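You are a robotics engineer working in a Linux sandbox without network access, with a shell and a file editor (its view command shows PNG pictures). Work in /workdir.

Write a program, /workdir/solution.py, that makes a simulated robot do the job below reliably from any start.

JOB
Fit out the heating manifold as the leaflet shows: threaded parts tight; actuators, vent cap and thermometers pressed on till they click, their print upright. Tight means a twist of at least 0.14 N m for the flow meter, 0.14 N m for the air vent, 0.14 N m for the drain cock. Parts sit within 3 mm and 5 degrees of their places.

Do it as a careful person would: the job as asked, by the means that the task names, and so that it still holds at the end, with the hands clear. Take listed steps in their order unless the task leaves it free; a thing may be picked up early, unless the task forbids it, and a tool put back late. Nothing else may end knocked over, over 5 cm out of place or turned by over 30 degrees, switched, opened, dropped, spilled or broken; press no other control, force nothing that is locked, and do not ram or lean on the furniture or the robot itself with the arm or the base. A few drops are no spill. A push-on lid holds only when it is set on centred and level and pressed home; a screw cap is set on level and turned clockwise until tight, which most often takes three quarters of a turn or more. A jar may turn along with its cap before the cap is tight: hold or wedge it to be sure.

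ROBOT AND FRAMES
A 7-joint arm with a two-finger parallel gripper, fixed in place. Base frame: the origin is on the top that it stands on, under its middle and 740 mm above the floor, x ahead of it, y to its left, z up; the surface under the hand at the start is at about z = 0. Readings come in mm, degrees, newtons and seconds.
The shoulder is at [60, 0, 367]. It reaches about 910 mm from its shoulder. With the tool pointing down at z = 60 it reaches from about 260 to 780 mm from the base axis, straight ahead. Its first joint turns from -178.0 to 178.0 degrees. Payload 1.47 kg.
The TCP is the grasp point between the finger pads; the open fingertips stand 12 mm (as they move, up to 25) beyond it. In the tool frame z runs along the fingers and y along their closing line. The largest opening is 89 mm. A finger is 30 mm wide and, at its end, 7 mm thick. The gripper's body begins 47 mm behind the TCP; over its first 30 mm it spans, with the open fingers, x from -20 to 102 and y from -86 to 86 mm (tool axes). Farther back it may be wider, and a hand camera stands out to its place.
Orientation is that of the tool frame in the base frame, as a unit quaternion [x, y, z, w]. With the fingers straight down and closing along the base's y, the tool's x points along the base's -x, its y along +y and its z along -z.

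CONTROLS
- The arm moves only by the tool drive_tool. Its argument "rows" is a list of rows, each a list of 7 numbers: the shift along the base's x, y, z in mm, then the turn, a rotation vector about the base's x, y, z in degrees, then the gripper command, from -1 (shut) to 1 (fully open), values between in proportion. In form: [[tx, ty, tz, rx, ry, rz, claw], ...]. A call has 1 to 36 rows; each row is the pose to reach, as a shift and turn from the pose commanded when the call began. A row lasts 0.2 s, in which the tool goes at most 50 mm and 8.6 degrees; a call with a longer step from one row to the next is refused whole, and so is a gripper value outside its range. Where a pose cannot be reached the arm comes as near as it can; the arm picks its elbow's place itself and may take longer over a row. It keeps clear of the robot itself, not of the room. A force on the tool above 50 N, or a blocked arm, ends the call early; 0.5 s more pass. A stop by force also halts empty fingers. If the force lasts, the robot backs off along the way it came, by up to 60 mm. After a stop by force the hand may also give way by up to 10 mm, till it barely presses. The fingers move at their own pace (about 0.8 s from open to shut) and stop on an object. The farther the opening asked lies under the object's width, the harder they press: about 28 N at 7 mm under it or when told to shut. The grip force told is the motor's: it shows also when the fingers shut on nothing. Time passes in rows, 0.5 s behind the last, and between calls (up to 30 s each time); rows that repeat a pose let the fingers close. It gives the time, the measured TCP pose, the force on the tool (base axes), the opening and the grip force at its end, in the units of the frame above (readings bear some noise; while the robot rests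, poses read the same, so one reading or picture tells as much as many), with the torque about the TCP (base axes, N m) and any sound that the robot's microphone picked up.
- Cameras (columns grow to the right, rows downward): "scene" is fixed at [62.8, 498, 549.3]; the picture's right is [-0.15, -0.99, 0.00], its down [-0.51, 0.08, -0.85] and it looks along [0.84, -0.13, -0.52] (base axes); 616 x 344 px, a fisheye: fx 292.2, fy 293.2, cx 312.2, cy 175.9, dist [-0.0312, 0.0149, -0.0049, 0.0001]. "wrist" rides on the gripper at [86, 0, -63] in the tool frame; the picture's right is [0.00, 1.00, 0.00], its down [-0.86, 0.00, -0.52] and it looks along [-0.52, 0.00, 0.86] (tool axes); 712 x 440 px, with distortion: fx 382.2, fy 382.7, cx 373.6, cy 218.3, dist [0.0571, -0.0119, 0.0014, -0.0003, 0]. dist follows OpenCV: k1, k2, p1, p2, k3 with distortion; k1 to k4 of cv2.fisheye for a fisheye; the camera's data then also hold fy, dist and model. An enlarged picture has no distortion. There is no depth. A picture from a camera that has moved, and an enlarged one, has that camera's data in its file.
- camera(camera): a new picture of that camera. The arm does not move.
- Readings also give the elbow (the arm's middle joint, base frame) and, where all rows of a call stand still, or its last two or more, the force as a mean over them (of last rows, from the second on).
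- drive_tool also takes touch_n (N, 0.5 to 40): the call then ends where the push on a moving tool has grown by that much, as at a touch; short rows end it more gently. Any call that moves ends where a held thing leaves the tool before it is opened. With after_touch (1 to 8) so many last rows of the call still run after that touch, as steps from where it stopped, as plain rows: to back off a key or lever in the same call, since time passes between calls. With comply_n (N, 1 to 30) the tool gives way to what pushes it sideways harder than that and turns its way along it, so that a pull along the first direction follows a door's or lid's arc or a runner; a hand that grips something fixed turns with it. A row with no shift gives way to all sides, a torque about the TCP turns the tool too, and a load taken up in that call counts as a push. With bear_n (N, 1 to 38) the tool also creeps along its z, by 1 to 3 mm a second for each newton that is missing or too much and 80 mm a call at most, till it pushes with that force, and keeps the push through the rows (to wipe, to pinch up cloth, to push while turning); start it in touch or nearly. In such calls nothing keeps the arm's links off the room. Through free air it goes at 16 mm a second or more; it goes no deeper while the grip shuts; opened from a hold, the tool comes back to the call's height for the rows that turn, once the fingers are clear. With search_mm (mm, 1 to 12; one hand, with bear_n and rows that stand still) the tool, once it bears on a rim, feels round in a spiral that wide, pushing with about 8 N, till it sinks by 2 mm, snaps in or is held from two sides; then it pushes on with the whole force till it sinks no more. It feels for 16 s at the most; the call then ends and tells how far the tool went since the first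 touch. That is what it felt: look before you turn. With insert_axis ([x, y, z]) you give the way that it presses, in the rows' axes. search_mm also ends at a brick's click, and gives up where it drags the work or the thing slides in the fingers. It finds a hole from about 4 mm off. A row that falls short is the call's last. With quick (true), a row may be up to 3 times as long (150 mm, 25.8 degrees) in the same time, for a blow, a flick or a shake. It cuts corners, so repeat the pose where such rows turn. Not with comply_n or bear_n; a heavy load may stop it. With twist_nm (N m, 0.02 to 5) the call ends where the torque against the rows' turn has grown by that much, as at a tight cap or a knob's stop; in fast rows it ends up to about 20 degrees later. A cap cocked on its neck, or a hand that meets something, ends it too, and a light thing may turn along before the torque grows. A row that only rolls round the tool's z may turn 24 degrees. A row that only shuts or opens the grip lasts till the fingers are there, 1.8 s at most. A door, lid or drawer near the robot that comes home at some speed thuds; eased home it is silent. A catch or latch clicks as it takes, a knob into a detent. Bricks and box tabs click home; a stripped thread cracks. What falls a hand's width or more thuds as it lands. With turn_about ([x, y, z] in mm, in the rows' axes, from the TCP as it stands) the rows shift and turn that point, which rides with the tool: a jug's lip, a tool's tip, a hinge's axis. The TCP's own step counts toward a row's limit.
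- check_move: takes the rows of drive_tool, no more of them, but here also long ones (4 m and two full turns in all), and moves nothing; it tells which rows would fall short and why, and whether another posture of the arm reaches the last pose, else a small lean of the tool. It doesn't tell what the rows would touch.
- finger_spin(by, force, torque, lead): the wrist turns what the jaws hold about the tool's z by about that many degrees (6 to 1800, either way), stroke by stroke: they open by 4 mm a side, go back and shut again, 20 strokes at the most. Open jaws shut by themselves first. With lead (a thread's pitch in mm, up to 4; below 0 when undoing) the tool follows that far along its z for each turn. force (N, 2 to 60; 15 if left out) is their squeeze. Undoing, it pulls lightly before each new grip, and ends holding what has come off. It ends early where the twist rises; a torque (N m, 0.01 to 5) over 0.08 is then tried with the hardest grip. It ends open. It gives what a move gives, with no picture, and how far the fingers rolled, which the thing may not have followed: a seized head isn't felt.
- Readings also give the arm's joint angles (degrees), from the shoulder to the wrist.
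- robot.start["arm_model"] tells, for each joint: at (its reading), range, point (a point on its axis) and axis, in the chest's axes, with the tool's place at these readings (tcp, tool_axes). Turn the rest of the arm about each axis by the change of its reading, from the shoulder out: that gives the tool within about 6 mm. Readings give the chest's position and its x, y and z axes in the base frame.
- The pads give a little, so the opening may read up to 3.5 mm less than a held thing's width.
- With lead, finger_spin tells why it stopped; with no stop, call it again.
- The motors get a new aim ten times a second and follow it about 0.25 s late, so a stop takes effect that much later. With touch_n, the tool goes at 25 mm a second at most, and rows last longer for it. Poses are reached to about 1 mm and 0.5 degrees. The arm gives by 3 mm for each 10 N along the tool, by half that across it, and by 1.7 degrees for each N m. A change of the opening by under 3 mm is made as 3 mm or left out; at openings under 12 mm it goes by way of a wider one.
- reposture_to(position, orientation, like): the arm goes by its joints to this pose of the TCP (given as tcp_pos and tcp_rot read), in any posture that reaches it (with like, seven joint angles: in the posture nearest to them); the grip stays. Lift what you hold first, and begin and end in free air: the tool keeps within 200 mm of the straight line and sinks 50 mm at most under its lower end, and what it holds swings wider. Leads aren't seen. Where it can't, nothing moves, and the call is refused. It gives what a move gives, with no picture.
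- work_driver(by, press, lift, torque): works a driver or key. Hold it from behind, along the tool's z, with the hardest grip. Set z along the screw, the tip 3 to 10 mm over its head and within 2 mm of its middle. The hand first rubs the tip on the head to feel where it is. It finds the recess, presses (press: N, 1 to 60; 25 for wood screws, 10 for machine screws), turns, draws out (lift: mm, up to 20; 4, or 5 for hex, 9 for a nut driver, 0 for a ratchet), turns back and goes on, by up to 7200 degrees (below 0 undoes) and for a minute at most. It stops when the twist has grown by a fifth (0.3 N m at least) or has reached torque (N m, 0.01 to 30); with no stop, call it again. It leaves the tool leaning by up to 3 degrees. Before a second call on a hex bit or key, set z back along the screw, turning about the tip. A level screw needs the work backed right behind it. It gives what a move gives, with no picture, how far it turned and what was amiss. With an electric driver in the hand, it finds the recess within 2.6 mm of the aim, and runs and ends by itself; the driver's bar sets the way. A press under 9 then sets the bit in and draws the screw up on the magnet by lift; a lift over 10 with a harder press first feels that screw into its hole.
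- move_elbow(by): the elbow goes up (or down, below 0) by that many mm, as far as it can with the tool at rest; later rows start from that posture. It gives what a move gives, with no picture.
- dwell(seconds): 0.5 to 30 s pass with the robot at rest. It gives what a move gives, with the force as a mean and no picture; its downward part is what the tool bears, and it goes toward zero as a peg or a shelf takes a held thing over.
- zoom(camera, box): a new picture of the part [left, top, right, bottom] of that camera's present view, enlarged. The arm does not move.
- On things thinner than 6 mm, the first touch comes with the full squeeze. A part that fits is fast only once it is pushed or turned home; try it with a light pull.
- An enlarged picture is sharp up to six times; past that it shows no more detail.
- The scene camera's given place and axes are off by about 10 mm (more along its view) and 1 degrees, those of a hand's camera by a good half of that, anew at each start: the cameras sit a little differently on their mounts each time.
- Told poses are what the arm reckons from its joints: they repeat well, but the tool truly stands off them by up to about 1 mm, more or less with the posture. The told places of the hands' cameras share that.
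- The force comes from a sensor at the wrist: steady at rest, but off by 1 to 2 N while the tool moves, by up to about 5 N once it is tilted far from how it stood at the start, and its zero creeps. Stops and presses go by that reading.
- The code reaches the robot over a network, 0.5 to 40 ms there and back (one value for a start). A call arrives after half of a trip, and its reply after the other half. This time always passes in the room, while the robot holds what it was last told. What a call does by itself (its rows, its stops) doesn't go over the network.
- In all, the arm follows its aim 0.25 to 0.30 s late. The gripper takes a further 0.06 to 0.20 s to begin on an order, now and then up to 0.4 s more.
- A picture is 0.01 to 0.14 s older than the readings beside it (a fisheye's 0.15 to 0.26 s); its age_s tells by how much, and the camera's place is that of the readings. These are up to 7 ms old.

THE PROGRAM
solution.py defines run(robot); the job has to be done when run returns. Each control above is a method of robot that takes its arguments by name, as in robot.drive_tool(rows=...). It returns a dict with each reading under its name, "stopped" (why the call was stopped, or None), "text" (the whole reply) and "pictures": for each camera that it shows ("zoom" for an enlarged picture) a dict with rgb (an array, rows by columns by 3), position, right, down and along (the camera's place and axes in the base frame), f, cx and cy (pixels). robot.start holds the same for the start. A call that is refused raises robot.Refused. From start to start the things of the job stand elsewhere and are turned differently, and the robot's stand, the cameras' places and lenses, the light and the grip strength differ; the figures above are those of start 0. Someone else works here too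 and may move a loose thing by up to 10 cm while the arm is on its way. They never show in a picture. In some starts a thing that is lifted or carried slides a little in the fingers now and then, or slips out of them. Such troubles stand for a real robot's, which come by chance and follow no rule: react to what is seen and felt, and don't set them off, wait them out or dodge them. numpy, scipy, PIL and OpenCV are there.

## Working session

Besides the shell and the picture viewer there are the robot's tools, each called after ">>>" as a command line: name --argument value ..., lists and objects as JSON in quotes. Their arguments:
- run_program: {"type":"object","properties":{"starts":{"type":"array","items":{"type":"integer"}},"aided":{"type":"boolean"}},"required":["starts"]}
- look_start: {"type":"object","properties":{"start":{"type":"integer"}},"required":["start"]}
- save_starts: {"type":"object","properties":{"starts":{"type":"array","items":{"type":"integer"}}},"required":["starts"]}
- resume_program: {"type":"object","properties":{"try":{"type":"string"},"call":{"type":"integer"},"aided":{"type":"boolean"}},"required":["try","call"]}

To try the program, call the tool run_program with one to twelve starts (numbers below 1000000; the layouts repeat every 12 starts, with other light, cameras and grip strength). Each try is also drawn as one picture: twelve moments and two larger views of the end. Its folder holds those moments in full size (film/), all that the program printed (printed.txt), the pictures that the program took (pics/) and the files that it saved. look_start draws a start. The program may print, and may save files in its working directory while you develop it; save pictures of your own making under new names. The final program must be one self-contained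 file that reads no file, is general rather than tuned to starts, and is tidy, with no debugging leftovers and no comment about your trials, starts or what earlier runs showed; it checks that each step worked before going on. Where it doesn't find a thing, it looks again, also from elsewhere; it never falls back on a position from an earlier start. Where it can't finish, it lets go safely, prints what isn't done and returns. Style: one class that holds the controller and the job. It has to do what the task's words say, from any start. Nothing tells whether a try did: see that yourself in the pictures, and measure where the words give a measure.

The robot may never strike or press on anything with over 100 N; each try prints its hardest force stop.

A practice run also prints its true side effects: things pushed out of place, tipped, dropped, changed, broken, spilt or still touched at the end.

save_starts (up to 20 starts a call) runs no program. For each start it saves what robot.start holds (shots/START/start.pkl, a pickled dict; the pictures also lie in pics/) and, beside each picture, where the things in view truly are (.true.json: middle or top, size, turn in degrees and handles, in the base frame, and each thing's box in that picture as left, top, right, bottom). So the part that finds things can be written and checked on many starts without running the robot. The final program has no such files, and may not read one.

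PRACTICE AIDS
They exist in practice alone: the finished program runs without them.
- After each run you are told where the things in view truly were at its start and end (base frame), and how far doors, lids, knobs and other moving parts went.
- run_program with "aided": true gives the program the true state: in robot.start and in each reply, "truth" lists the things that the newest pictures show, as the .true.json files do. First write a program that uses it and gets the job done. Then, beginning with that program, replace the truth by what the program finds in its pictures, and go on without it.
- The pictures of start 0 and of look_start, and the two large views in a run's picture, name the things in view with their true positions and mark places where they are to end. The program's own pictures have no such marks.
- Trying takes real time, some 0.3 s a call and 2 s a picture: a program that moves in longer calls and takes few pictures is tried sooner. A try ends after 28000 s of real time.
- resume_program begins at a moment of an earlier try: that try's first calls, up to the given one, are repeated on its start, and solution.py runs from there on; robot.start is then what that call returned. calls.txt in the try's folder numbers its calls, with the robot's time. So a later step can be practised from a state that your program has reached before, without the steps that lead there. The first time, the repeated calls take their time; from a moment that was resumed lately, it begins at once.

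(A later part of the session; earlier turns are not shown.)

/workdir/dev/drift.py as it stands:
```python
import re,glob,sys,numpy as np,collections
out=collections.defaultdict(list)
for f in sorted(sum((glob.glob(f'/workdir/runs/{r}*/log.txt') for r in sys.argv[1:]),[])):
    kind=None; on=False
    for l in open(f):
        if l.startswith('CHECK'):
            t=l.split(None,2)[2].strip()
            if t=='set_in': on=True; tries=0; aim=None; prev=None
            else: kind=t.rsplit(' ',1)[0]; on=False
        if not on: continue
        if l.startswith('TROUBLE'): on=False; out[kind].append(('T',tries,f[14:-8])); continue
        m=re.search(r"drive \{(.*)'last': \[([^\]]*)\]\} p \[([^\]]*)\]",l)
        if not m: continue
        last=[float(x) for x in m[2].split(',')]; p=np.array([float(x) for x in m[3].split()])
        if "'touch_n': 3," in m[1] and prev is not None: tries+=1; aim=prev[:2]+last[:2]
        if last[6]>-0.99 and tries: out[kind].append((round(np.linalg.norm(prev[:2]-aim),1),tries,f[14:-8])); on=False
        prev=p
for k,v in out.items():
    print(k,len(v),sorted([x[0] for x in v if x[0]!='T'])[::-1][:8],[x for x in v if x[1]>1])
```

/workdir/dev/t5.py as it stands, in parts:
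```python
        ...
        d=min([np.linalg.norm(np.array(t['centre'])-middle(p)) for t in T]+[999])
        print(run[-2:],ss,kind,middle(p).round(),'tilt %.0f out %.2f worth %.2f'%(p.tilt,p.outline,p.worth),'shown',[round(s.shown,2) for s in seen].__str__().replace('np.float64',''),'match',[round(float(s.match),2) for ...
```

>>> run_program --starts '[109,4,14]' --aided true

```text
start 109: the program ran to its end; ended at 530 s after 357 calls; force stops 0; side effects: none; picture: runs/050_start109/film.png
truly, at the start (base frame, mm): lock ring middle [660.0, 201.0, 7.0], turned -86.0 degrees; lock ring middle [575.0, 282.0, 7.0], turned -37.0 degrees; lock ring middle [287.0, 58.0, 7.0], turned -70.0 degrees; flow meter middle [443.0, 203.0, 11.0], turned 75.0 degrees; flow meter middle [289.0, 272.0, 11.0], turned -77.0 degrees; valve actuator middle [215.0, -389.0, 20.0], turned -78.0 degrees; flow meter middle [328.0, 219.0, 11.0], turned 60.0 degrees; valve actuator middle [256.0, -295.0, 20.0], turned -148.0 degrees; red thermometer middle [91.0, -372.0, 15.0], turned -91.0 degrees; air vent middle [388.0, 84.0, 17.0], turned 152.0 degrees; vent cap middle [448.0, -52.0, 7.0], turned -167.0 degrees; drain cock middle [194.0, 238.0, 14.0], turned -169.0 degrees; meter holder middle [510.0, 105.0, 6.0], turned -135.0 degrees
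truly, at the end (base frame, mm): lock ring middle [660.0, 201.0, 7.0], turned -86.0 degrees; lock ring middle [575.0, 282.0, 7.0], turned -37.0 degrees; valve insert middle [155.0, -243.0, 15.0], turned -32.0 degrees; lock ring middle [287.0, 58.0, 7.0], turned -70.0 degrees; flow meter middle [443.0, 203.0, 11.0], turned 75.0 degrees; valve actuator middle [-127.0, -200.0, 20.0], turned 145.0 degrees; flow meter middle [289.0, 272.0, 11.0], turned -77.0 degrees; valve actuator middle [215.0, -389.0, 20.0], turned -78.0 degrees; flow meter middle [328.0, 219.0, 11.0], turned 60.0 degrees; valve actuator middle [256.0, -295.0, 20.0], turned -148.0 degrees; red thermometer middle [91.0, -372.0, 15.0], turned -91.0 degrees; blue thermometer middle [-124.0, -348.0, 15.0], turned -172.0 degrees; air vent middle [208.0, -236.0, 91.0], turned 65.0 degrees; vent cap middle [208.0, -236.0, 121.0], turned 88.0 degrees; drain cock middle [194.0, 238.0, 14.0], turned -169.0 degrees; leaflet middle [484.0, -281.0, 133.0], turned -135.0 degrees
air vent None
vent cap None

start 4: the program ran to its end; ended at 441 s after 260 calls; force stops 0; side effects: none; picture: runs/050_start4/film.png
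truly, at the start (base frame, mm): lock ring middle [374.0, 563.0, 7.0], turned 87.0 degrees; valve insert middle [215.0, -259.0, 15.0], turned -55.0 degrees; lock ring middle [161.0, 531.0, 7.0], turned -127.0 degrees; valve insert middle [408.0, -6.0, 15.0], turned -171.0 degrees; lock ring middle [285.0, 392.0, 7.0], turned -3.0 degrees; valve insert middle [517.0, -204.0, 15.0], turned 146.0 degrees; valve actuator middle [448.0, -125.0, 20.0], turned 14.0 degrees; flow meter middle [161.0, 618.0, 11.0], turned -92.0 degrees; valve actuator middle [141.0, -255.0, 20.0], turned -123.0 degrees; flow meter middle [383.0, 390.0, 11.0], turned 125.0 degrees; valve actuator middle [348.0, -211.0, 27.0], turned -95.0 degrees; red thermometer middle [376.0, 118.0, 15.0], turned -105.0 degrees; blue thermometer middle [335.0, -6.0, 15.0], turned 6.0 degrees; air vent middle [123.0, 369.0, 17.0], turned 121.0 degrees; vent cap middle [419.0, 668.0, 7.0], turned -50.0 degrees; drain cock middle [385.0, 218.0, 14.0], turned -69.0 degrees
truly, at the end (base frame, mm): lock ring middle [374.0, 563.0, 7.0], turned 87.0 degrees; valve insert middle [215.0, -259.0, 15.0], turned -55.0 degrees; lock ring middle [161.0, 531.0, 7.0], turned -127.0 degrees; valve insert middle [408.0, -6.0, 15.0], turned -171.0 degrees; lock ring middle [285.0, 392.0, 7.0], turned -3.0 degrees; valve insert middle [517.0, -204.0, 15.0], turned 146.0 degrees; valve actuator middle [448.0, -125.0, 20.0], turned 14.0 degrees; flow meter middle [161.0, 618.0, 11.0], turned -92.0 degrees; valve actuator middle [141.0, -255.0, 20.0], turned -123.0 degrees; flow meter middle [383.0, 390.0, 11.0], turned 125.0 degrees; valve actuator middle [348.0, -211.0, 27.0], turned -95.0 degrees; red thermometer middle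 [376.0, 118.0, 15.0], turned -105.0 degrees; blue thermometer middle [335.0, -6.0, 15.0], turned 6.0 degrees; air vent middle [314.0, 80.0, 91.0], turned 33.0 degrees; vent cap middle [314.0, 80.0, 121.0], turned -12.0 degrees; drain cock middle [385.0, 218.0, 14.0], turned -69.0 degrees
air vent None
vent cap None

start 14: the program ran to its end; ended at 387 s after 244 calls; force stops 0; side effects: none; picture: runs/050_start14/film.png
truly, at the start (base frame, mm): lock ring middle [401.0, 488.0, 7.0], turned 137.0 degrees; valve insert middle [415.0, 118.0, 15.0], turned -84.0 degrees; lock ring middle [33.0, 383.0, 7.0], turned 162.0 degrees; lock ring middle [103.0, 636.0, 7.0], turned 112.0 degrees; valve insert middle [453.0, -194.0, 15.0], turned 26.0 degrees; flow meter middle [57.0, 258.0, 11.0], turned 82.0 degrees; valve actuator middle [336.0, 22.0, 20.0], turned -51.0 degrees; flow meter middle [106.0, 359.0, 11.0], turned -78.0 degrees; valve actuator middle [332.0, -150.0, 27.0], turned -114.0 degrees; flow meter middle [69.0, 447.0, 11.0], turned -31.0 degrees; valve actuator middle [411.0, -106.0, 20.0], turned -57.0 degrees; red thermometer middle [368.0, 171.0, 15.0], turned -73.0 degrees; blue thermometer middle [228.0, -250.0, 15.0], turned 27.0 degrees; air vent middle [289.0, 718.0, 17.0], turned 61.0 degrees; vent cap middle [265.0, 656.0, 7.0], turned -129.0 degrees; drain cock middle [410.0, 384.0, 14.0], turned -97.0 degrees
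truly, at the end (base frame, mm): lock ring middle [401.0, 488.0, 7.0], turned 137.0 degrees; valve insert middle [415.0, 118.0, 15.0], turned -84.0 degrees; lock ring middle [33.0, 383.0, 7.0], turned 162.0 degrees; valve insert middle [102.0, -170.0, 15.0], turned -169.0 degrees; lock ring middle [103.0, 636.0, 7.0], turned 112.0 degrees; valve insert middle [453.0, -194.0, 15.0], turned 26.0 degrees; flow meter middle [57.0, 258.0, 11.0], turned 82.0 degrees; valve actuator middle [336.0, 22.0, 20.0], turned -51.0 degrees; flow meter middle [106.0, 359.0, 11.0], turned -78.0 degrees; valve actuator middle [332.0, -150.0, 27.0], turned -114.0 degrees; flow meter middle [69.0, 447.0, 11.0], turned -31.0 degrees; valve actuator middle [411.0, -106.0, 20.0], turned -57.0 degrees; red thermometer middle [368.0, 171.0, 15.0], turned -73.0 degrees; blue thermometer middle [228.0, -250.0, 15.0], turned 27.0 degrees; air vent middle [314.0, 80.0, 91.0], turned 45.0 degrees; vent cap middle [314.0, 80.0, 121.0], turned 17.0 degrees
air vent None
vent cap None
```

```bash
cd /workdir; for r in 050_start109 050_start4 050_start14; do echo $r; grep -h "^ORIENT\|^TAKE\|^TROUBLE\|^RECOVER\|^EXAMINE\|^CHECK" runs/$r/log.txt | cut -c1-110 | tr -s ' ' | tr '\n' ';'; echo; done; python3 dev/drift.py 050 | sed 's/np.float64//g'
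```

```text
050_start109
CHECK 35 surveyed;CHECK 35 air vent 0;EXAMINE air vent [116.2 59. 16.9] False;EXAMINE air vent [388.7 83.4 16.9] (array([390.2, 83.9, 16.9]), 88, False, np.float64(0.71));TAKE air vent [390.2 83.9 16.9] [-3.2 -9.5 0.3] lean 105 0 cost 66;TAKE air vent [407.7 385. 16.9] [ 6.1 -7.9 0.3] lean 45 1 cost 26;CHECK 74 set_in;CHECK 164 vent cap 0;ORIENT [449.3 -53.6 7. ] [ 0. 0. 10.] True;TAKE vent cap [449.3 -53.6 7. ] [ 0. 0. 10.] lean 0 0 cost 18;CHECK 200 toppled;TROUBLE toppled on purpose ;RECOVER;CHECK 204 vent cap 0;ORIENT [ -29.4 -437.2 7. ] [ -0. -0. -10.] True;TAKE vent cap [ -29.4 -437.2 7. ] [ -0. -0. -10.] lean 120 0 cost 34;ORIENT [ -36.2 -485.5 7.5] [-4.8 8.8 0. ] False;TAKE vent cap [ -36.2 -485.5 7.5] [-4.8 8.8 0. ] lean 81 0 cost 24;TROUBLE the vent cap is not where it was ;RECOVER;CHECK 254 vent cap 0;ORIENT [ -36.5 -468. 7. ] [ -0. -0. -10.] True;TAKE vent cap [ -36.5 -468. 7. ] [ -0. -0. -10.] lean 120 0 cost 43;ORIENT [ -35.3 -489.1 7.5] [-5. 8.7 0. ] True;TAKE vent cap [ -35.3 -489.1 7.5] [-5. 8.7 0. ] lean 81 0 cost 24;CHECK 309 set_in;
050_start4
CHECK 29 surveyed;CHECK 29 air vent 0;TAKE air vent [123.1 369.3 16.9] [9.1 4.2 0.3] lean 55 0 cost 25;CHECK 38 set_in;CHECK 108 vent cap 0;ORIENT [420. 669.3 7. ] [ 0. 0. 10.] True;TAKE vent cap [420. 669.3 7. ] [ 0. 0. 10.] lean 15 0 cost 22;CHECK 127 toppled;TROUBLE toppled on purpose ;RECOVER;CHECK 132 vent cap 0;ORIENT [396.1 90.7 7.5] [ 9.8 -1.7 0. ] True;TAKE vent cap [396.1 90.7 7.5] [ 9.8 -1.7 0. ] lean None None cost 4;ORIENT [ 439. -301.1 7.5] [-7.7 -6.4 0. ] True;TAKE vent cap [ 439. -301.1 7.5] [-7.7 -6.4 0. ] lean 81 0 cost 24;TROUBLE the fingers did not get round the vent cap ;RECOVER;CHECK 193 vent cap 0;ORIENT [ 438.7 -301. 7.5] [-7.5 -6.6 0. ] False;TAKE vent cap [ 438.7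 -301. 7.5] [-7.5 -6.6 0. ] lean 81 0 cost 24;TROUBLE the vent cap is not where it was ;RECOVER;CHECK 208 vent cap 0;ORIENT [ 398.6 -242.1 7.5] [ 9.4 -3.4 0. ] True;TAKE vent cap [ 398.6 -242.1 7.5] [ 9.4 -3.4 0. ] lean 81 1 cost 24;CHECK 229 set_in;
050_start14
CHECK 27 surveyed;CHECK 27 air vent 0;TAKE air vent [287.4 717.2 16.9] [ 7.9 -6.1 0.3] lean 75 1 cost 22;CHECK 36 set_in;CHECK 116 vent cap 0;ORIENT [264.6 655.9 7. ] [ 0. 0. 10.] True;TAKE vent cap [264.6 655.9 7. ] [ 0. 0. 10.] lean 0 0 cost 8;CHECK 157 toppled;TROUBLE toppled on purpose ;RECOVER;CHECK 160 vent cap 0;ORIENT [ 464.6 -227.8 7. ] [ -0. -0. -10.] True;TAKE vent cap [ 464.6 -227.8 7. ] [ -0. -0. -10.] lean 120 0 cost 86;ORIENT [ 377.7 -295.2 7.5] [-7.7 -6.4 0. ] True;TAKE vent cap [ 377.7 -295.2 7.5] [-7.7 -6.4 0. ] lean 81 0 cost 24;CHECK 212 set_in;
air vent 3 [(1.5), (1.3), (0.4)] []
vent cap 3 [(1.4), (0.3), (0.3)] [((0.3), 3, '050_start109')]
```

```bash
cd /workdir; ./lg 050_start4 178 193 | cut -c1-200; echo; ./lg 050_start4 222 260 | cut -c1-170
```

```text
179 t=347 repos [-39 14 -5 131 29 33 86] p [ 421.8 -307.6 163.4] F [-0.1 0.6 -0.1] w 28.7
180 t=348 repos [-43 23 0 130 35 25 80] p [ 421.4 -308.1 103.3] F [-0.3 0.6 0.2] w 28.7
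 TRUE {centre: [439 -300 8] yaw: 132 tilt: 90 foot_top_z: [0 15]}
 TRUE {centre: [439 -300 8] yaw: 132 tilt: 90 foot_top_z: [0 15]}
ORIEN [-7.7 -6.4 0. ] True
TAKE vent cap [ 439. -301.1 7.5] [-7.7 -6.4 0. ] lean 81 0 cost 24
183 t=350 drive {n: 1 [0 0 0 0 0 0 -0.4]} p [ 421.4 -307.8 103.6] F [-0.4 0.5 0.4] w 25.9
184 t=351 repos [-41 14 -4 131 29 33 87] p [ 420.5 -307.2 163.4] F [-0.4 0.7 0.6] w 25.9
185 t=356 repos [ -41 25 -2 126 21 29 -102] p [ 419.1 -317.3 97.5] F [-0.1 0.6 0.4] w 25.9
 TRUE {centre: [439 -300 8] yaw: 132 tilt: 90 foot_top_z: [0 15]}
 SEEN (array([ 438.7 -301. 7.5]) np.float64(0.65))
188 t=357 drive {n: 1 [2 0.7 -13.5 -0.2 0 1.4 -0.4]} p [ 422.1 -317.2 84.2] F [-0.5 0.9 0.2] w 25.9
189 t=360 drive {touch_n: 5 n: 12 [5.6 6.4 -55.5 0.4 -0.1 0.3 -0.4]} p [ 427.6 -310.2 29.3] F [-0.5 0.6 0.1] w 25.9
190 t=361 drive {n: 1 [0 0 0 0 0 0 -1]} p [ 427.6 -310.2 29.3] F [-0.4 0.5 0.2] w 0.0
191 t=362 drive {n: 1 [0 0 0 0 0 0 -0.4]} p [ 427.6 -310.1 29.2] F [-0.5 0.5 0.3] w 26.9
192 t=364 drive {n: 5 [-8.2 -7.3 69.1 0 0 0 -0.4]} p [ 418.6 -317.2 97.6] F [-0.4 0.6 0.3] w 26.9
TROUBLE the fingers did not get round the vent cap
RECOVER
193 t=366 dwell {seconds: 1} p [ 418.9 -317.5 97.6] F [-0.4 0.4 0.3] w 26.9
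CHECK 193 vent cap 0

222 t=397 repos [-35 24 1 126 -4 38 -11] p [ 423. -250. 97.7] F [-0.2 0.4 0.5] w 26.9
 TRUE {centre: [398 -242 8] yaw: -109 tilt: 90 foot_top_z: [-3 18]}
 SEEN (array([ 398.7 -242. 7.5]) np.float64(0.79))
225 t=398 drive {n: 1 [-2.2 0 -13.7 0 0 0.1 -0.4]} p [ 420.4 -251. 84. ] F [-0.5 0.4 0.6] w 26.9
226 t=401 drive {touch_n: 5 n: 12 [-7.8 4 -55.3 -0.1 -0.1 0.3 -0.4]} p [ 412.3 -246.9 28.5] F [-0.5 0.5 0.6] w 26.9
227 t=402 drive {n: 1 [0 0 0 0 0 0 -1]} p [ 412.4 -246.9 28.7] F [-0.3 0.4 0.7] w 15.0
228 t=403 drive {n: 1 [0 0 2 0 0 0 -1]} p [ 412.3 -246.7 31.1] F [-0.3 0.3 0.1] w 15.0
229 t=404 drive {n: 2 [0 0 24.5 0 0 0 -1]} p [ 412.5 -246.9 55.6] F [-0.1 0.4 0.4] w 15.0
CHECK 229 set_in
230 t=406 repos [-38 32 9 120 1 50 -36] p [ 425.2 -185.2 66.6] F [-0.4 0.5 0.4] w 15.0
231 t=407 repos [-47 32 18 122 5 62 -64] p [ 385.3 -127.8 84.4] F [-0.3 0.5 0.3] w 15.0
232 t=408 repos [-52 44 26 117 8 69 -90] p [384.1 -58.3 67.4] F [-0.5 0.4 0.5] w 15.0
233 t=409 repos [ -64 34 40 124 17 85 -116] p [355.4 3.2 184.4] F [-0.3 0.3 0.1] w 15.0
234 t=411 repos [ -66 48 43 128 17 81 -147] p [325.7 63. 157.7] F [0.3 -0.2 0.7] w 15.0
236 t=412 drive {n: 1 [-0.3 -0.6 -0.3 -0.2 0.2 -0.1 -1]} p [325.4 61.5 156.7] F [0 0.2 0.8] w 15.0
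237 t=414 drive {touch_n: 3 n: 10 [0 0.9 -27.3 0 0.2 0 -1]} p [325.2 61.9 142. ] F [-0.3 -0.5 0.6] w 15.0 stopped in row 8: touch;
238 t=414 drive {n: 1 [0 0 -2 0 0 0 -1]} p [325.2 61.6 140.1] F [-0.8 -0.7 0.9] w 15.0
239 t=415 drive {n: 1 [0 0 -2 0 0 0 -1]} p [325.1 61.7 138. ] F [-1.8 -2.4 1.3] w 15.0
240 t=416 drive {n: 1 [-0.2 -0.2 -2 0 0 0 -1]} p [325. 61.7 137.1] F [-0.6 -1.2 4.6] w 15.0
241 t=417 drive {n: 1 [0.2 0.2 1.4 0 0 0 -1]} p [325. 61.6 137.3] F [-0.2 -0.1 1.2] w 15.0
242 t=418 drive {touch_n: 4 n: 5 [3.9 2.3 0 0 0 0 -1]} p [325. 61.7 137.3] F [-0.2 -0.3 1] w 15.0 stopped in row 3: touch;
243 t=419 drive {touch_n: 4 n: 5 [-3.9 -2.4 0 0 0 0 -1]} p [324.3 61.5 137.4] F [0.6 0.7 0.7] w 15.0 stopped in row 5: touch;
244 t=420 drive {n: 1 [0.3 0.1 0 0 0 0 -1]} p [324.3 61.5 137.4] F [0.6 0.8 0.5] w 15.0
245 t=421 drive {n: 1 [0 0 0 0 0 0 -0.4]} p [324.3 61.4 137.4] F [-0.1 0 0.6] w 25.2
246 t=422 drive {n: 4 [24.7 -42.8 7.8 0 0 0 -0.4]} p [349.1 18.8 145.6] F [0 0.2 0.4] w 25.2
247 t=424 drive {n: 1 [0 0 0 0 0 0 -1]} p [349.1 18.8 145.6] F [0 0.2 0.2] w 0.0
248 t=426 repos [ -26 2 22 141 9 76 -140] p [298.7 20.1 192.5] F [-0.4 0.5 0.5] w 0.0
249 t=427 repos [ 18 -29 0 167 0 42 -132] p [315.3 81.3 199.4] F [-0.2 0.6 0.3] w 0.0
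251 t=430 drive {touch_n: 3 n: 14 [-0.4 -0.7 -53 -0.1 0 0.3 -1]} p [315.2 80.3 154.4] F [-0.3 0.5 1.3] w 0.0 stopped in row 14: touch;
252 t=431 drive {n: 1 [0 0 -2 0 0 0 -1]} p [315.4 80.4 154.2] F [-2 0.1 6] w 0.0
253 t=432 drive {n: 1 [-0.2 0 -2 0 0 0 -1]} p [315.4 80.4 154.1] F [-2.7 0.3 10.4] w 0.0
254 t=433 drive {n: 1 [-0.2 0 -2 0 0 0 -1]} p [315.5 80.6 154. ] F [-4.8 0 16.1] w 0.0
255 t=434 drive {n: 1 [-0.4 0 -2 0 0 0 -1]} p [315.7 80.5 153.5] F [-7 -0.5 21.6] w 0.0
256 t=434 drive {n: 1 [-0.7 -0.1 -1.1 0 0 0 -1]} p [315.6 80.4 153.6] F [-5.5 0 21.4] w 0.0
257 t=435 drive {n: 1 [-0.5 0 -1.2 0 0 0 -1]} p [315. 80.6 152.8] F [-5.5 -1.8 23.8] w 0.0 heard: snap
258 t=436 drive {n: 1 [2.1 0.3 8.1 0 0 0 -1]} p [314.7 80.3 153.1] F [0.4 1 3.3] w 0.0
259 t=437 drive {n: 2 [0 0 50 0 0 0 -1]} p [314.4 79.5 201.5] F [-0.1 0.2 0.2] w 0.0
260 t=440 drive {touch_n: 10 n: 2 [0 0 80 0 0 0 -1]} p [314.4 80.1 281.9] F [-0.7 0.4 0.1] w 0.0
```

```bash
cd /workdir; python3 dev/wrap.py; ./final; awk 'length>120{print FILENAME": "FNR}' solution.py; python3 -m pyflakes solution.py 2>&1 | head; wc -l solution.py; grep -n "open(\|pickle\|truth\|TODO\|debug" solution.py; grep -n -A4 "best = max(caught" solution.py; cp solution.py final_v3.py; cp -r dev dev_bak_050; sed -n 1,30p solution.py
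```

```text
python3.13: No module named pyflakes
2289 solution.py
2031:            best = max(caught, key=depths.get, default=None)
2032-            if best and {1, -1} <= {np.sign(other[0] - best[0]) for other in depths
2033-                                    if depths[other] < depths[best] - 2}:
2034-                spots, caught = [best] + spots, []
2035-        else:
"""Fits out the heating manifold with one arm and its wrist camera.

Lengths are in mm and angles in degrees.  A part's pose is the middle of its foot and the direction
of its axis.  The manifold's frame has x from the blue bar to the red one and y along the bars,
towards the ball valves.
"""
from functools import lru_cache
from itertools import chain, product
from types import SimpleNamespace as Record

import cv2
import numpy as np
from scipy.optimize import least_squares
from scipy.sparse.csgraph import dijkstra
from scipy.spatial.distance import cdist
from scipy.spatial.transform import Rotation

X, Y, Z = np.eye(3)


# ---------------------------------------------------------------- rotations

def unit(v):
    v = np.asarray(v, float)
    return v / np.maximum(np.linalg.norm(v, axis=-1, keepdims=True), 1e-12)


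def turn(vector):
    """Rotation matrix of a rotation vector in degrees."""
    return Rotation.from_rotvec(vector, degrees=True).as_matrix()
```

>>> run_program --starts '[110,111,112,113]'

```text
start 110: the program ran to its end; ended at 1784 s after 1163 calls; force stops 0; side effects: none; picture: runs/051_start110/film.png
truly, at the start (base frame, mm): lock ring middle [401.0, 488.0, 7.0], turned 137.0 degrees; valve insert middle [415.0, 118.0, 15.0], turned -84.0 degrees; lock ring middle [33.0, 383.0, 7.0], turned 162.0 degrees; lock ring middle [103.0, 636.0, 7.0], turned 112.0 degrees; valve insert middle [453.0, -194.0, 15.0], turned 26.0 degrees; flow meter middle [57.0, 258.0, 11.0], turned 82.0 degrees; valve actuator middle [336.0, 22.0, 20.0], turned -51.0 degrees; flow meter middle [106.0, 359.0, 11.0], turned -78.0 degrees; valve actuator middle [332.0, -150.0, 27.0], turned -114.0 degrees; flow meter middle [69.0, 447.0, 11.0], turned -31.0 degrees; valve actuator middle [411.0, -106.0, 20.0], turned -57.0 degrees; red thermometer middle [368.0, 171.0, 15.0], turned -73.0 degrees; blue thermometer middle [228.0, -250.0, 15.0], turned 27.0 degrees; air vent middle [289.0, 718.0, 17.0], turned 61.0 degrees; vent cap middle [265.0, 656.0, 7.0], turned -129.0 degrees; drain cock middle [410.0, 384.0, 14.0], turned -97.0 degrees
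truly, at the end (base frame, mm): lock ring middle [315.0, 200.0, 83.0], turned 136.0 degrees; lock ring middle [314.0, 140.0, 83.0], turned 86.0 degrees; lock ring middle [314.0, 260.0, 83.0], turned 61.0 degrees; flow meter middle [314.0, 140.0, 90.0], turned 99.0 degrees; flow meter middle [314.0, 260.0, 90.0], turned 72.0 degrees; valve actuator middle [218.0, 200.0, 89.0], turned 86.0 degrees; flow meter middle [314.0, 200.0, 90.0], turned 70.0 degrees; valve actuator middle [218.0, 140.0, 89.0], turned 120.0 degrees; red thermometer middle [314.0, 320.0, 73.0], turned -90.0 degrees; air vent middle [314.0, 80.0, 91.0], turned -78.0 degrees; vent cap middle [314.0, 80.0, 121.0], turned 170.0 degrees; drain cock middle [218.0, 80.0, 87.0], turned 98.0 degrees; leaflet middle [561.0, 202.0, 133.0], turned -88.0 degrees; meter holder middle [286.0, 535.0, 6.0], turned -90.0 degrees
setback: a move was stopped: the held thing left the tool; the commanded pose is now the measured one
setback: the actuator is caught on something
17 of 17 parts fitted and checked

start 111: the program ran to its end; ended at 1776 s after 1178 calls; force stops 0; side effects: none; picture: runs/051_start111/film.png
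truly, at the start (base frame, mm): lock ring middle [259.0, 598.0, 7.0], turned 72.0 degrees; lock ring middle [438.0, 234.0, 7.0], turned 108.0 degrees; lock ring middle [78.0, 417.0, 7.0], turned 103.0 degrees; valve insert middle [421.0, -19.0, 15.0], turned -127.0 degrees; flow meter middle [414.0, 394.0, 11.0], turned 34.0 degrees; valve actuator middle [356.0, -145.0, 20.0], turned -174.0 degrees; flow meter middle [136.0, 606.0, 11.0], turned 60.0 degrees; valve actuator middle [389.0, 103.0, 20.0], turned -155.0 degrees; flow meter middle [261.0, 268.0, 11.0], turned -116.0 degrees; valve actuator middle [417.0, -235.0, 20.0], turned -118.0 degrees; red thermometer middle [189.0, -395.0, 15.0], turned -168.0 degrees; blue thermometer middle [393.0, -357.0, 15.0], turned -64.0 degrees; air vent middle [2.0, 261.0, 17.0], turned 90.0 degrees; vent cap middle [491.0, 404.0, 7.0], turned -157.0 degrees; drain cock middle [115.0, 491.0, 14.0], turned -109.0 degrees; leaflet middle [574.0, 145.0, 133.0], turned -90.0 degrees
truly, at the end (base frame, mm): lock ring middle [314.0, 160.0, 83.0], turned 30.0 degrees; lock ring middle [314.0, 100.0, 83.0], turned 92.0 degrees; lock ring middle [314.0, 40.0, 83.0], turned 24.0 degrees; flow meter middle [314.0, 100.0, 90.0], turned 71.0 degrees; valve actuator middle [218.0, 40.0, 89.0], turned 76.0 degrees; flow meter middle [314.0, 160.0, 90.0], turned 59.0 degrees; valve actuator middle [218.0, 160.0, 89.0], turned 134.0 degrees; flow meter middle [314.0, 40.0, 90.0], turned 70.0 degrees; valve actuator middle [218.0, 100.0, 89.0], turned 90.0 degrees; red thermometer middle [314.0, 220.0, 73.0], turned -90.0 degrees; blue thermometer middle [218.0, 220.0, 73.0], turned -91.0 degrees; air vent middle [314.0, -20.0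, 91.0], turned -98.0 degrees; vent cap middle [314.0, -20.0, 121.0], turned 158.0 degrees; leaflet middle [574.0, 145.0, 133.0], turned -90.0 degrees; meter holder middle [286.0, 435.0, 6.0], turned -90.0 degrees
setback: the flow meter slipped out of the fingers
setback: a move was stopped: the held thing left the tool; the commanded pose is now the measured one
setback: a move was stopped: the held thing left the tool; the commanded pose is now the measured one
17 of 17 parts fitted and checked

start 112: the program ran to its end; ended at 1687 s after 1120 calls; force stops 1, the hardest at 51 N; side effects: none; picture: runs/051_start112/film.png
truly, at the start (base frame, mm): lock ring middle [374.0, 563.0, 7.0], turned 87.0 degrees; valve insert middle [215.0, -259.0, 15.0], turned -55.0 degrees; lock ring middle [161.0, 531.0, 7.0], turned -127.0 degrees; valve insert middle [408.0, -6.0, 15.0], turned -171.0 degrees; lock ring middle [285.0, 392.0, 7.0], turned -3.0 degrees; valve insert middle [517.0, -204.0, 15.0], turned 146.0 degrees; flow meter middle [14.0, 472.0, 11.0], turned 5.0 degrees; valve actuator middle [448.0, -125.0, 20.0], turned 14.0 degrees; flow meter middle [161.0, 618.0, 11.0], turned -92.0 degrees; valve actuator middle [141.0, -255.0, 20.0], turned -123.0 degrees; flow meter middle [383.0, 390.0, 11.0], turned 125.0 degrees; valve actuator middle [348.0, -211.0, 27.0], turned -95.0 degrees; red thermometer middle [376.0, 118.0, 15.0], turned -105.0 degrees; blue thermometer middle [335.0, -6.0, 15.0], turned 6.0 degrees; air vent middle [123.0, 369.0, 17.0], turned 121.0 degrees; vent cap middle [419.0, 668.0, 7.0], turned -50.0 degrees
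truly, at the end (base frame, mm): lock ring middle [314.0, 260.0, 83.0], turned 72.0 degrees; lock ring middle [314.0, 140.0, 83.0], turned -174.0 degrees; lock ring middle [314.0, 200.0, 83.0], turned -44.0 degrees; flow meter middle [314.0, 200.0, 90.0], turned 173.0 degrees; valve actuator middle [218.0, 140.0, 89.0], turned 120.0 degrees; flow meter middle [314.0, 140.0, 90.0], turned 69.0 degrees; valve actuator middle [218.0, 200.0, 89.0], turned 63.0 degrees; flow meter middle [314.0, 260.0, 90.0], turned 100.0 degrees; red thermometer middle [314.0, 320.0, 73.0], turned -89.0 degrees; blue thermometer middle [218.0, 320.0, 73.0], turned -89.0 degrees; air vent middle [314.0, 80.0, 91.0], turned -88.0 degrees; vent cap middle [314.0, 80.0, 121.0], turned 36.0 degrees; drain cock middle [218.0, 80.0, 87.0], turned -50.0 degrees; leaflet middle [555.0, 194.0, 133.0], turned -85.0 degrees; meter holder middle [286.0, 535.0, 6.0], turned -90.0 degrees
17 of 17 parts fitted and checked

start 113: the program ran to its end; ended at 2840 s after 1779 calls; force stops 0; side effects: none; picture: runs/051_start113/film.png
truly, at the start (base frame, mm): lock ring middle [269.0, 282.0, 7.0], turned -160.0 degrees; valve insert middle [472.0, -24.0, 15.0], turned 9.0 degrees; lock ring middle [747.0, 136.0, 7.0], turned 47.0 degrees; valve insert middle [323.0, -263.0, 15.0], turned -137.0 degrees; lock ring middle [767.0, 422.0, 7.0], turned -94.0 degrees; valve insert middle [286.0, -354.0, 15.0], turned 116.0 degrees; flow meter middle [591.0, 319.0, 11.0], turned 139.0 degrees; valve actuator middle [312.0, -179.0, 20.0], turned -21.0 degrees; flow meter middle [613.0, 487.0, 11.0], turned 139.0 degrees; valve actuator middle [227.0, -242.0, 20.0], turned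 48.0 degrees; flow meter middle [501.0, 270.0, 11.0], turned 47.0 degrees; valve actuator middle [150.0, -428.0, 20.0], turned -144.0 degrees; red thermometer middle [37.0, -252.0, 15.0], turned 98.0 degrees; blue thermometer middle [172.0, -314.0, 15.0], turned -55.0 degrees; air vent middle [483.0, 111.0, 17.0], turned 125.0 degrees; drain cock middle [432.0, 421.0, 14.0], turned -76.0 degrees
truly, at the end (base frame, mm): lock ring middle [476.0, 33.0, 83.0], turned 155.0 degrees; valve insert middle [472.0, -24.0, 15.0], turned 9.0 degrees; lock ring middle [392.0, -53.0, 83.0], turned 33.0 degrees; lock ring middle [435.0, -10.0, 83.0], turned -167.0 degrees; flow meter middle [434.0, -10.0, 90.0], turned 84.0 degrees; valve actuator middle [312.0, -179.0, 20.0], turned -21.0 degrees; flow meter middle [477.0, 32.0, 90.0], turned 47.0 degrees; valve actuator middle [324.0, 15.0, 89.0], turned 90.0 degrees; flow meter middle [392.0, -52.0, 90.0], turned 55.0 degrees; valve actuator middle [366.0, 58.0, 89.0], turned 91.0 degrees; red thermometer middle [519.0, 75.0, 73.0], turned -135.0 degrees; blue thermometer middle [451.0, 143.0, 73.0], turned -135.0 degrees; air vent middle [349.0, -95.0, 91.0], turned -135.0 degrees; drain cock middle [281.0, -27.0, 87.0], turned 86.0 degrees; meter holder middle [651.0, 247.0, 6.0], turned -135.0 degrees; leaflet middle [559.0, -221.0, 133.0], turned -137.0 degrees
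setback: the vent cap is not where it was
setback: the vent cap is not where it was
setback: the vent cap is not where it was
setback: the hand cannot get at the vent cap
setback: the fingers did not get round the valve insert
setback: the fingers did not get round the valve insert
setback: the fingers did not get round the valve insert
setback: the fingers did not get round the valve insert
setback: the fingers did not get round the valve insert
setback: the fingers did not get round the valve insert
setback: the fingers did not get round the valve insert
setback: the fingers did not get round the valve insert
not done: vent cap at port 0: the hand cannot get at the vent cap
not done: valve insert at port 8: the fingers did not get round the valve insert
not done: actuator at port 8: the part under it is not fitted
14 of 17 parts fitted and checked
```

View /workdir/runs/051_start113/film.png

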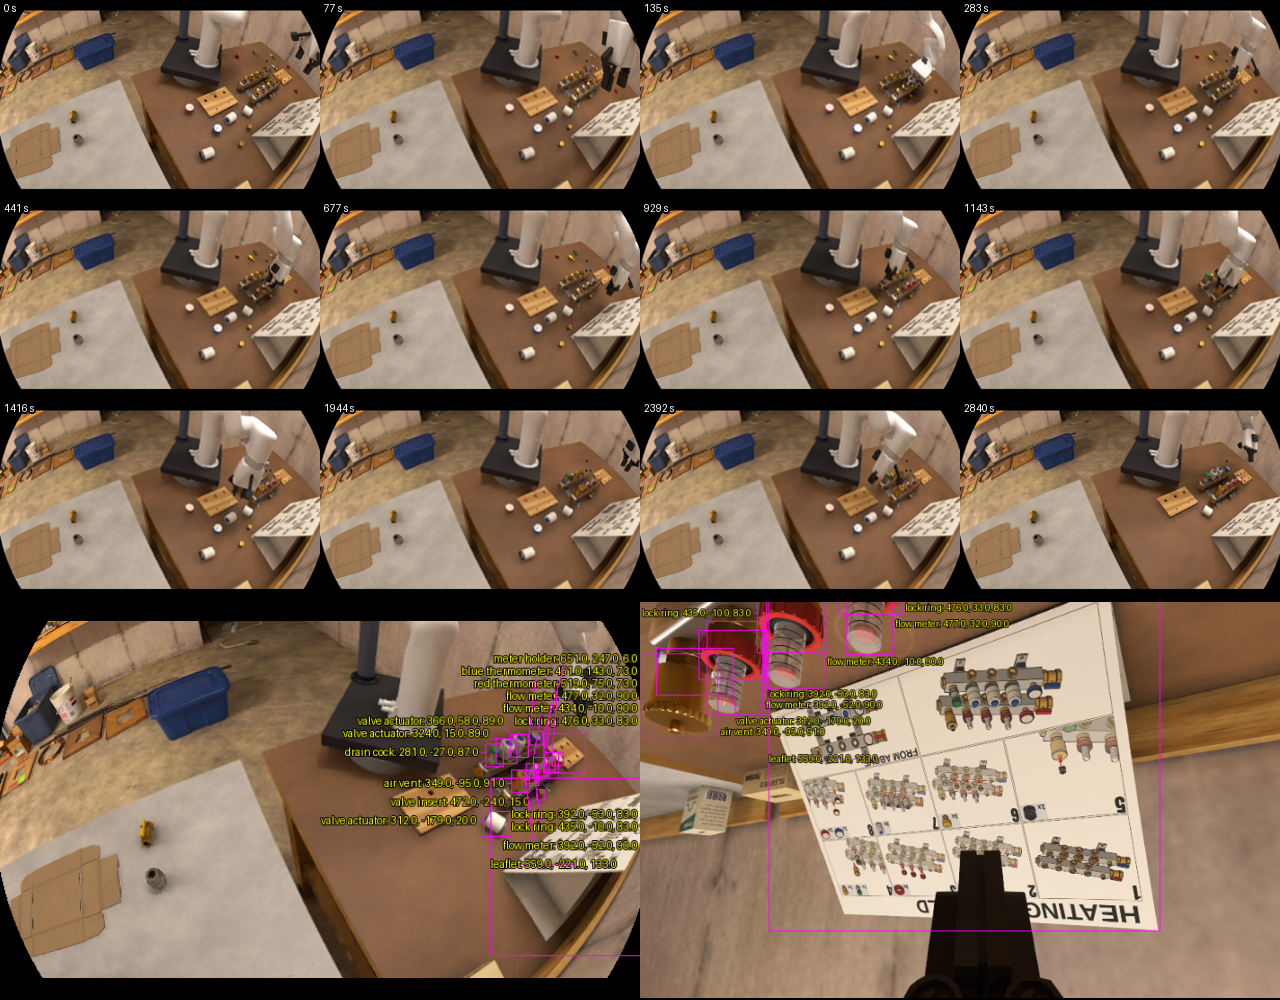

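```bash
cd /workdir; ls runs/051_start113/pics | wc -l; cat dev/pv.py dev/e5.py; grep -h "^LOOSE" runs/039_start17/log.txt runs/040_start29/log.txt | cut -c1-900; grep -h "^TAKE" runs/040_start29/log.txt | head -5
```

```text
680
import sys,glob,os,cv2; sys.path.insert(0,'/workdir/dev'); from tile import tile
R=sorted(glob.glob('/workdir/runs/'+sys.argv[1]+'*'))[-1]
F=sorted((f for f in glob.glob(R+'/pics/*.png') if not os.path.basename(f).startswith('000')),key=lambda f:int(os.path.basename(f).split('_')[0]))
ids=eval(sys.argv[2]); crop=len(sys.argv)>5
ims=[cv2.imread(F[i-1]) for i in ids]
if crop: ims=[im[60:340,220:520] for im in ims]
tile(ims,int(sys.argv[3]),'/workdir/v/a.png',float(sys.argv[4]),list(ids),rgb=False)


def run(robot):
    Dev(robot).work()
LOOSE [('flow meter', [591.0, 319.0, 11.0], 96), ('flow meter', [614.0, 487.0, 11.0], 96), ('vent cap', [529.0, 371.0, 8.0], 90), ('lock ring', [769.0, 421.0, 7.0], 0), ('drain cock', [434.0, 420.0, 13.0], 87), ('lock ring', [270.0, 282.0, 7.0], 0), ('air vent', [482.0, 110.0, 17.0], 88), ('lock ring', [749.0, 137.0, 7.0], 0), ('valve insert', [473.0, -24.0, 14.0], 0), ('flow meter', [502.0, 272.0, 11.0], 96), ('actuator', [150.0, -429.0, 20.0], 90), ('actuator', [313.0, -178.0, 20.0], 90), ('blue thermometer', [172.0, -314.0, 14.0], 0), ('actuator', [228.0, -242.0, 20.0], 90), ('red thermometer', [37.0, -252.0, 14.0], 0), ('valve insert', [326.0, -262.0, 14.0], 0), ('valve insert', [287.0, -354.0, 14.0], 0)]
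LOOSE [('lock ring', [767.0, 421.0, 7.0], 0), ('drain cock', [431.0, 419.0, 13.0], 87), ('flow meter', [591.0, 318.0, 11.0], 96), ('flow meter', [614.0, 486.0, 11.0], 96), ('vent cap', [529.0, 372.0, 7.0], 0), ('red thermometer', [36.0, -254.0, 14.0], 0), ('lock ring', [748.0, 136.0, 7.0], 0), ('lock ring', [269.0, 282.0, 7.0], 0), ('actuator', [312.0, -181.0, 20.0], 90), ('air vent', [482.0, 109.0, 17.0], 88), ('valve insert', [474.0, -24.0, 14.0], 0), ('flow meter', [501.0, 271.0, 11.0], 96), ('actuator', [150.0, -429.0, 20.0], 90), ('blue thermometer', [172.0, -315.0, 14.0], 0), ('actuator', [227.0, -242.0, 20.0], 90), ('valve insert', [285.0, -354.0, 14.0], 0), ('valve insert', [322.0, -263.0, 14.0], 0)]
TAKE air vent [482.  109.1  16.9] [8.7 4.9 0.3] lean None None cost 28
TAKE flow meter [501.2 271.   10.5] [ 6.9  7.2 -1. ] lean 65 1 cost 21
TAKE flow meter [591.1 318.   10.5] [-7.5  6.5 -1. ] lean 45 0 cost 21
TAKE flow meter [612.5 487.7  10.5] [-7.6  6.5 -1. ] lean 90 0 cost 33
TAKE flow meter [569.5 504.5  10.5] [-8.1  5.7 -1. ] lean 75 1 cost 20
```

```bash
cd /workdir; ./m e5
```

```text
(no output)
```

>>> run_program --starts '[113]' --aided true

```text
start 113: the program crashed; ended at 2122 s after 1267 calls; force stops 0; side effects: none; picture: runs/052_start113/film.png
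truly, at the start (base frame, mm): lock ring middle [269.0, 282.0, 7.0], turned -160.0 degrees; valve insert middle [472.0, -24.0, 15.0], turned 9.0 degrees; lock ring middle [747.0, 136.0, 7.0], turned 47.0 degrees; valve insert middle [323.0, -263.0, 15.0], turned -137.0 degrees; lock ring middle [767.0, 422.0, 7.0], turned -94.0 degrees; valve insert middle [286.0, -354.0, 15.0], turned 116.0 degrees; flow meter middle [591.0, 319.0, 11.0], turned 139.0 degrees; valve actuator middle [312.0, -179.0, 20.0], turned -21.0 degrees; flow meter middle [613.0, 487.0, 11.0], turned 139.0 degrees; valve actuator middle [227.0, -242.0, 20.0], turned 48.0 degrees; flow meter middle [501.0, 270.0, 11.0], turned 47.0 degrees; valve actuator middle [150.0, -428.0, 20.0], turned -144.0 degrees; red thermometer middle [37.0, -252.0, 15.0], turned 98.0 degrees; blue thermometer middle [172.0, -314.0, 15.0], turned -55.0 degrees; air vent middle [483.0, 111.0, 17.0], turned 125.0 degrees; drain cock middle [432.0, 421.0, 14.0], turned -76.0 degrees
truly, at the end (base frame, mm): lock ring middle [477.0, 32.0, 83.0], turned 154.0 degrees; valve insert middle [472.0, -24.0, 15.0], turned 9.0 degrees; lock ring middle [392.0, -53.0, 83.0], turned 40.0 degrees; valve insert middle [323.0, -263.0, 15.0], turned -137.0 degrees; lock ring middle [434.0, -10.0, 83.0], turned -165.0 degrees; valve insert middle [286.0, -354.0, 15.0], turned 116.0 degrees; flow meter middle [434.0, -10.0, 90.0], turned 83.0 degrees; valve actuator middle [312.0, -179.0, 20.0], turned -21.0 degrees; flow meter middle [477.0, 32.0, 90.0], turned 85.0 degrees; valve actuator middle [227.0, -242.0, 20.0], turned 48.0 degrees; flow meter middle [392.0, -52.0, 90.0], turned 41.0 degrees; valve actuator middle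 [150.0, -428.0, 20.0], turned -144.0 degrees; red thermometer middle [37.0, -252.0, 15.0], turned 98.0 degrees; blue thermometer middle [172.0, -314.0, 15.0], turned -55.0 degrees; air vent middle [349.0, -95.0, 91.0], turned -135.0 degrees; vent cap middle [529.0, 373.0, 7.0], turned 31.0 degrees
Traceback (most recent call last):
  File "solution.py", line 2422, in run
    Dev(robot).work()
    ~~~~~~~~~~~~~~~^^
  File "solution.py", line 2284, in work
    self.assemble()
    ~~~~~~~~~~~~~^^
  File "solution.py", line 2272, in assemble
    step.problem = self.persist(lambda: self.fit(step), 8)
                   ~~~~~~~~~~~~^^^^^^^^^^^^^^^^^^^^^^^^^^^
  File "solution.py", line 2251, in persist
    trouble = self.attempt(action)
  File "solution.py", line 2243, in attempt
    action()
    ~~~~~~^^
  File "solution.py", line 2272, in <lambda>
    step.problem = self.persist(lambda: self.fit(step), 8)
                                        ~~~~~~~~^^^^^^
  File "solution.py", line 2351, in fit
    self.check(f'{step.kind} {step.port}')
    ~~~~~~~~~~^^^^^^^^^^^^^^^^^^^^^^^^^^^^
  File "solution.py", line 2343, in check
    pickle.dump({k: v for k, v in self.__dict__.items() if k not in ('robot', 'logf')}, open(f'ck{self.calls}.pkl', 'wb'))
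    ~~~~~~~~~~~^^^^^^^^^^^^^^^^^^^^^^^^^^^^^^^^^^^^^^^^^^^^^^^^^^^^^^^^^^^^^^^^^^^^^^^^^^^^^^^^^^^^^^^^^^^^^^^^^^^^^^^^^^^
_pickle.PicklingError: Can't pickle <class '<run_path>.Trouble'>: import of module '<run_path>' failed
```

```bash
cd /workdir; sed -i "s/for k, v in self.__dict__.items() if k not in ('robot', 'logf')}, open(f'ck/for k, v in self.__dict__.items() if k not in ('robot', 'logf')} | {'steps': [Record(**{**vars(s), 'problem': s.problem and str(s.problem)}) for s in self.steps]}, open(f'ck/" dev/z_dev.py; grep -h "^LOOSE" runs/052*/log.txt; awk '/CHECK.*vent cap/{on=1} on' runs/052*/log.txt | grep "^ORIENT\|^TAKE\|^TROUBLE\|^RECOVER\|^EXAMINE\|^CHECK\|SEEN\|^DRAG" | cut -c1-120 | tr -s ' '; grep -c . runs/052*/log.txt;  grep -h "^TAKE\|^DRAG" runs/052*/log.txt | head -4
```

```text
LOOSE [('flow meter', [612.0, 489.0, 11.0], 96), ('lock ring', [767.0, 423.0, 7.0], 0), ('drain cock', [432.0, 423.0, 13.0], 87), ('red thermometer', [36.0, -253.0, 14.0], 0), ('valve insert', [324.0, -261.0, 14.0], 0), ('lock ring', [269.0, 283.0, 7.0], 0), ('flow meter', [591.0, 320.0, 11.0], 96), ('vent cap', [529.0, 373.0, 7.0], 0), ('lock ring', [747.0, 138.0, 7.0], 0), ('flow meter', [500.0, 272.0, 11.0], 96), ('valve insert', [473.0, -24.0, 14.0], 0), ('air vent', [482.0, 112.0, 17.0], 88), ('blue thermometer', [172.0, -314.0, 14.0], 0), ('actuator', [313.0, -178.0, 20.0], 90), ('actuator', [150.0, -429.0, 20.0], 90), ('actuator', [228.0, -241.0, 20.0], 90), ('valve insert', [286.0, -354.0, 14.0], 0)]
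CHECK 637 vent cap 0
ORIENT [528.8 373.5 7. ] [ 0. 0. 10.] True
TAKE vent cap [528.8 373.5 7. ] [ 0. 0. 10.] lean 0 0 cost 8
 SEEN None
TROUBLE the vent cap is not where it was 
RECOVER
CHECK 656 vent cap 0
ORIENT [528.9 373.5 7. ] [ 0. 0. 10.] True
TAKE vent cap [528.9 373.5 7. ] [ 0. 0. 10.] lean 0 0 cost 8
 SEEN None
TROUBLE the vent cap is not where it was 
RECOVER
CHECK 674 vent cap 0
EXAMINE vent cap [529. 372.2 9. ] False
ORIENT [528.6 373.4 7. ] [ 0. 0. 10.] True
TAKE vent cap [528.6 373.4 7. ] [ 0. 0. 10.] lean 0 0 cost 8
 SEEN None
TROUBLE the vent cap is not where it was 
RECOVER
EXAMINE vent cap [264. 8.1 20. ] False
EXAMINE vent cap [437. 26.2 20. ] False
EXAMINE vent cap [499.5 85.6 20. ] False
EXAMINE vent cap [419.3 79.1 20. ] False
EXAMINE vent cap [467.2 60.7 20. ] False
EXAMINE vent cap [360.9 -41. 20. ] False
EXAMINE vent cap [524.9 120.3 20. ] False
EXAMINE vent cap [ 153.2 -388.1 20. ] False
EXAMINE vent cap [324.5 54.6 20. ] False
EXAMINE vent cap [496.9 161.9 20. ] False
CHECK 817 vent cap 0
EXAMINE vent cap [431.9 89.4 20. ] False
EXAMINE vent cap [363.3 92.2 20. ] False
EXAMINE vent cap [ 644.1 -278.9 20. ] False
EXAMINE vent cap [495.2 208.8 20. ] False
EXAMINE vent cap [446.6 38.2 20. ] False
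EXAMINE vent cap [361.9 22.9 20. ] False
EXAMINE vent cap [425.6 156.6 20. ] False
EXAMINE vent cap [ 369.6 -315.4 20. ] False
EXAMINE vent cap [ 201.7 -237.4 20. ] False
EXAMINE vent cap [464.6 122.5 20. ] False
TAKE vent cap [528.9 374.4 7. ] [ 0. 0. 10.] lean 0 0 cost 8
 SEEN None
TROUBLE the vent cap is not where it was 
RECOVER
CHECK 950 vent cap 0
ORIENT [529. 373.4 7. ] [ 0. 0. 10.] True
TAKE vent cap [529. 373.4 7. ] [ 0. 0. 10.] lean 0 0 cost 8
 SEEN None
TROUBLE the vent cap is not where it was 
RECOVER
CHECK 970 vent cap 0
EXAMINE vent cap [530. 373.7 9. ] False
ORIENT [528.8 373.6 7. ] [ 0. 0. 10.] True
TAKE vent cap [528.8 373.6 7. ] [ 0. 0. 10.] lean 0 0 cost 8
 SEEN None
TROUBLE the vent cap is not where it was 
RECOVER
EXAMINE vent cap [402.3 -6.9 20. ] False
EXAMINE vent cap [341.7 -69.7 20. ] False
EXAMINE vent cap [ 227.4 -202.3 20. ] False
EXAMINE vent cap [394.8 55.9 20. ] False
EXAMINE vent cap [508.8 32.5 20. ] False
EXAMINE vent cap [539.9 125.1 20. ] False
EXAMINE vent cap [661.2 -22.8 20. ] False
EXAMINE vent cap [ 188.1 -246. 20. ] False
EXAMINE vent cap [314.3 37.8 20. ] False
EXAMINE vent cap [479.9 -3.8 20. ] False
CHECK 1112 vent cap 0
EXAMINE vent cap [ 571.9 -371.1 20. ] False
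EXAMINE vent cap [ 600.1 -343.5 20. ] False
EXAMINE vent cap [ 673.8 -270.8 20. ] False
EXAMINE vent cap [331.7 -8.2 20. ] False
EXAMINE vent cap [527.1 51.6 20. ] False
EXAMINE vent cap [377.7 34.2 20. ] False
EXAMINE vent cap [ 276.6 -198.5 20. ] False
EXAMINE vent cap [480.3 139.6 20. ] False
EXAMINE vent cap [ 148.9 -311.9 20. ] False
EXAMINE vent cap [ 185.2 -290.9 20. ] False
TAKE vent cap [528.2 374. 7. ] [ 0. 0. 10.] lean 0 0 cost 8
 SEEN None
TROUBLE the vent cap is not where it was 
RECOVER
CHECK 1246 vent cap 0
ORIENT [528.8 373.7 7. ] [ 0. 0. 10.] True
TAKE vent cap [528.8 373.7 7. ] [ 0. 0. 10.] lean 0 0 cost 8
 SEEN None
TROUBLE the vent cap is not where it was 
RECOVER
1656
TAKE air vent [481.8 111.5  16.9] [9.2 4.  0.3] lean None None cost 36
TAKE flow meter [500.2 271.6  10.5] [ 6.7  7.3 -1. ] lean 65 1 cost 21
TAKE flow meter [591.  320.   10.5] [-7.5  6.6 -1. ] lean 45 0 cost 21
TAKE flow meter [612.4 488.7  10.5] [-7.6  6.4 -1. ] lean 90 1 cost 33
```

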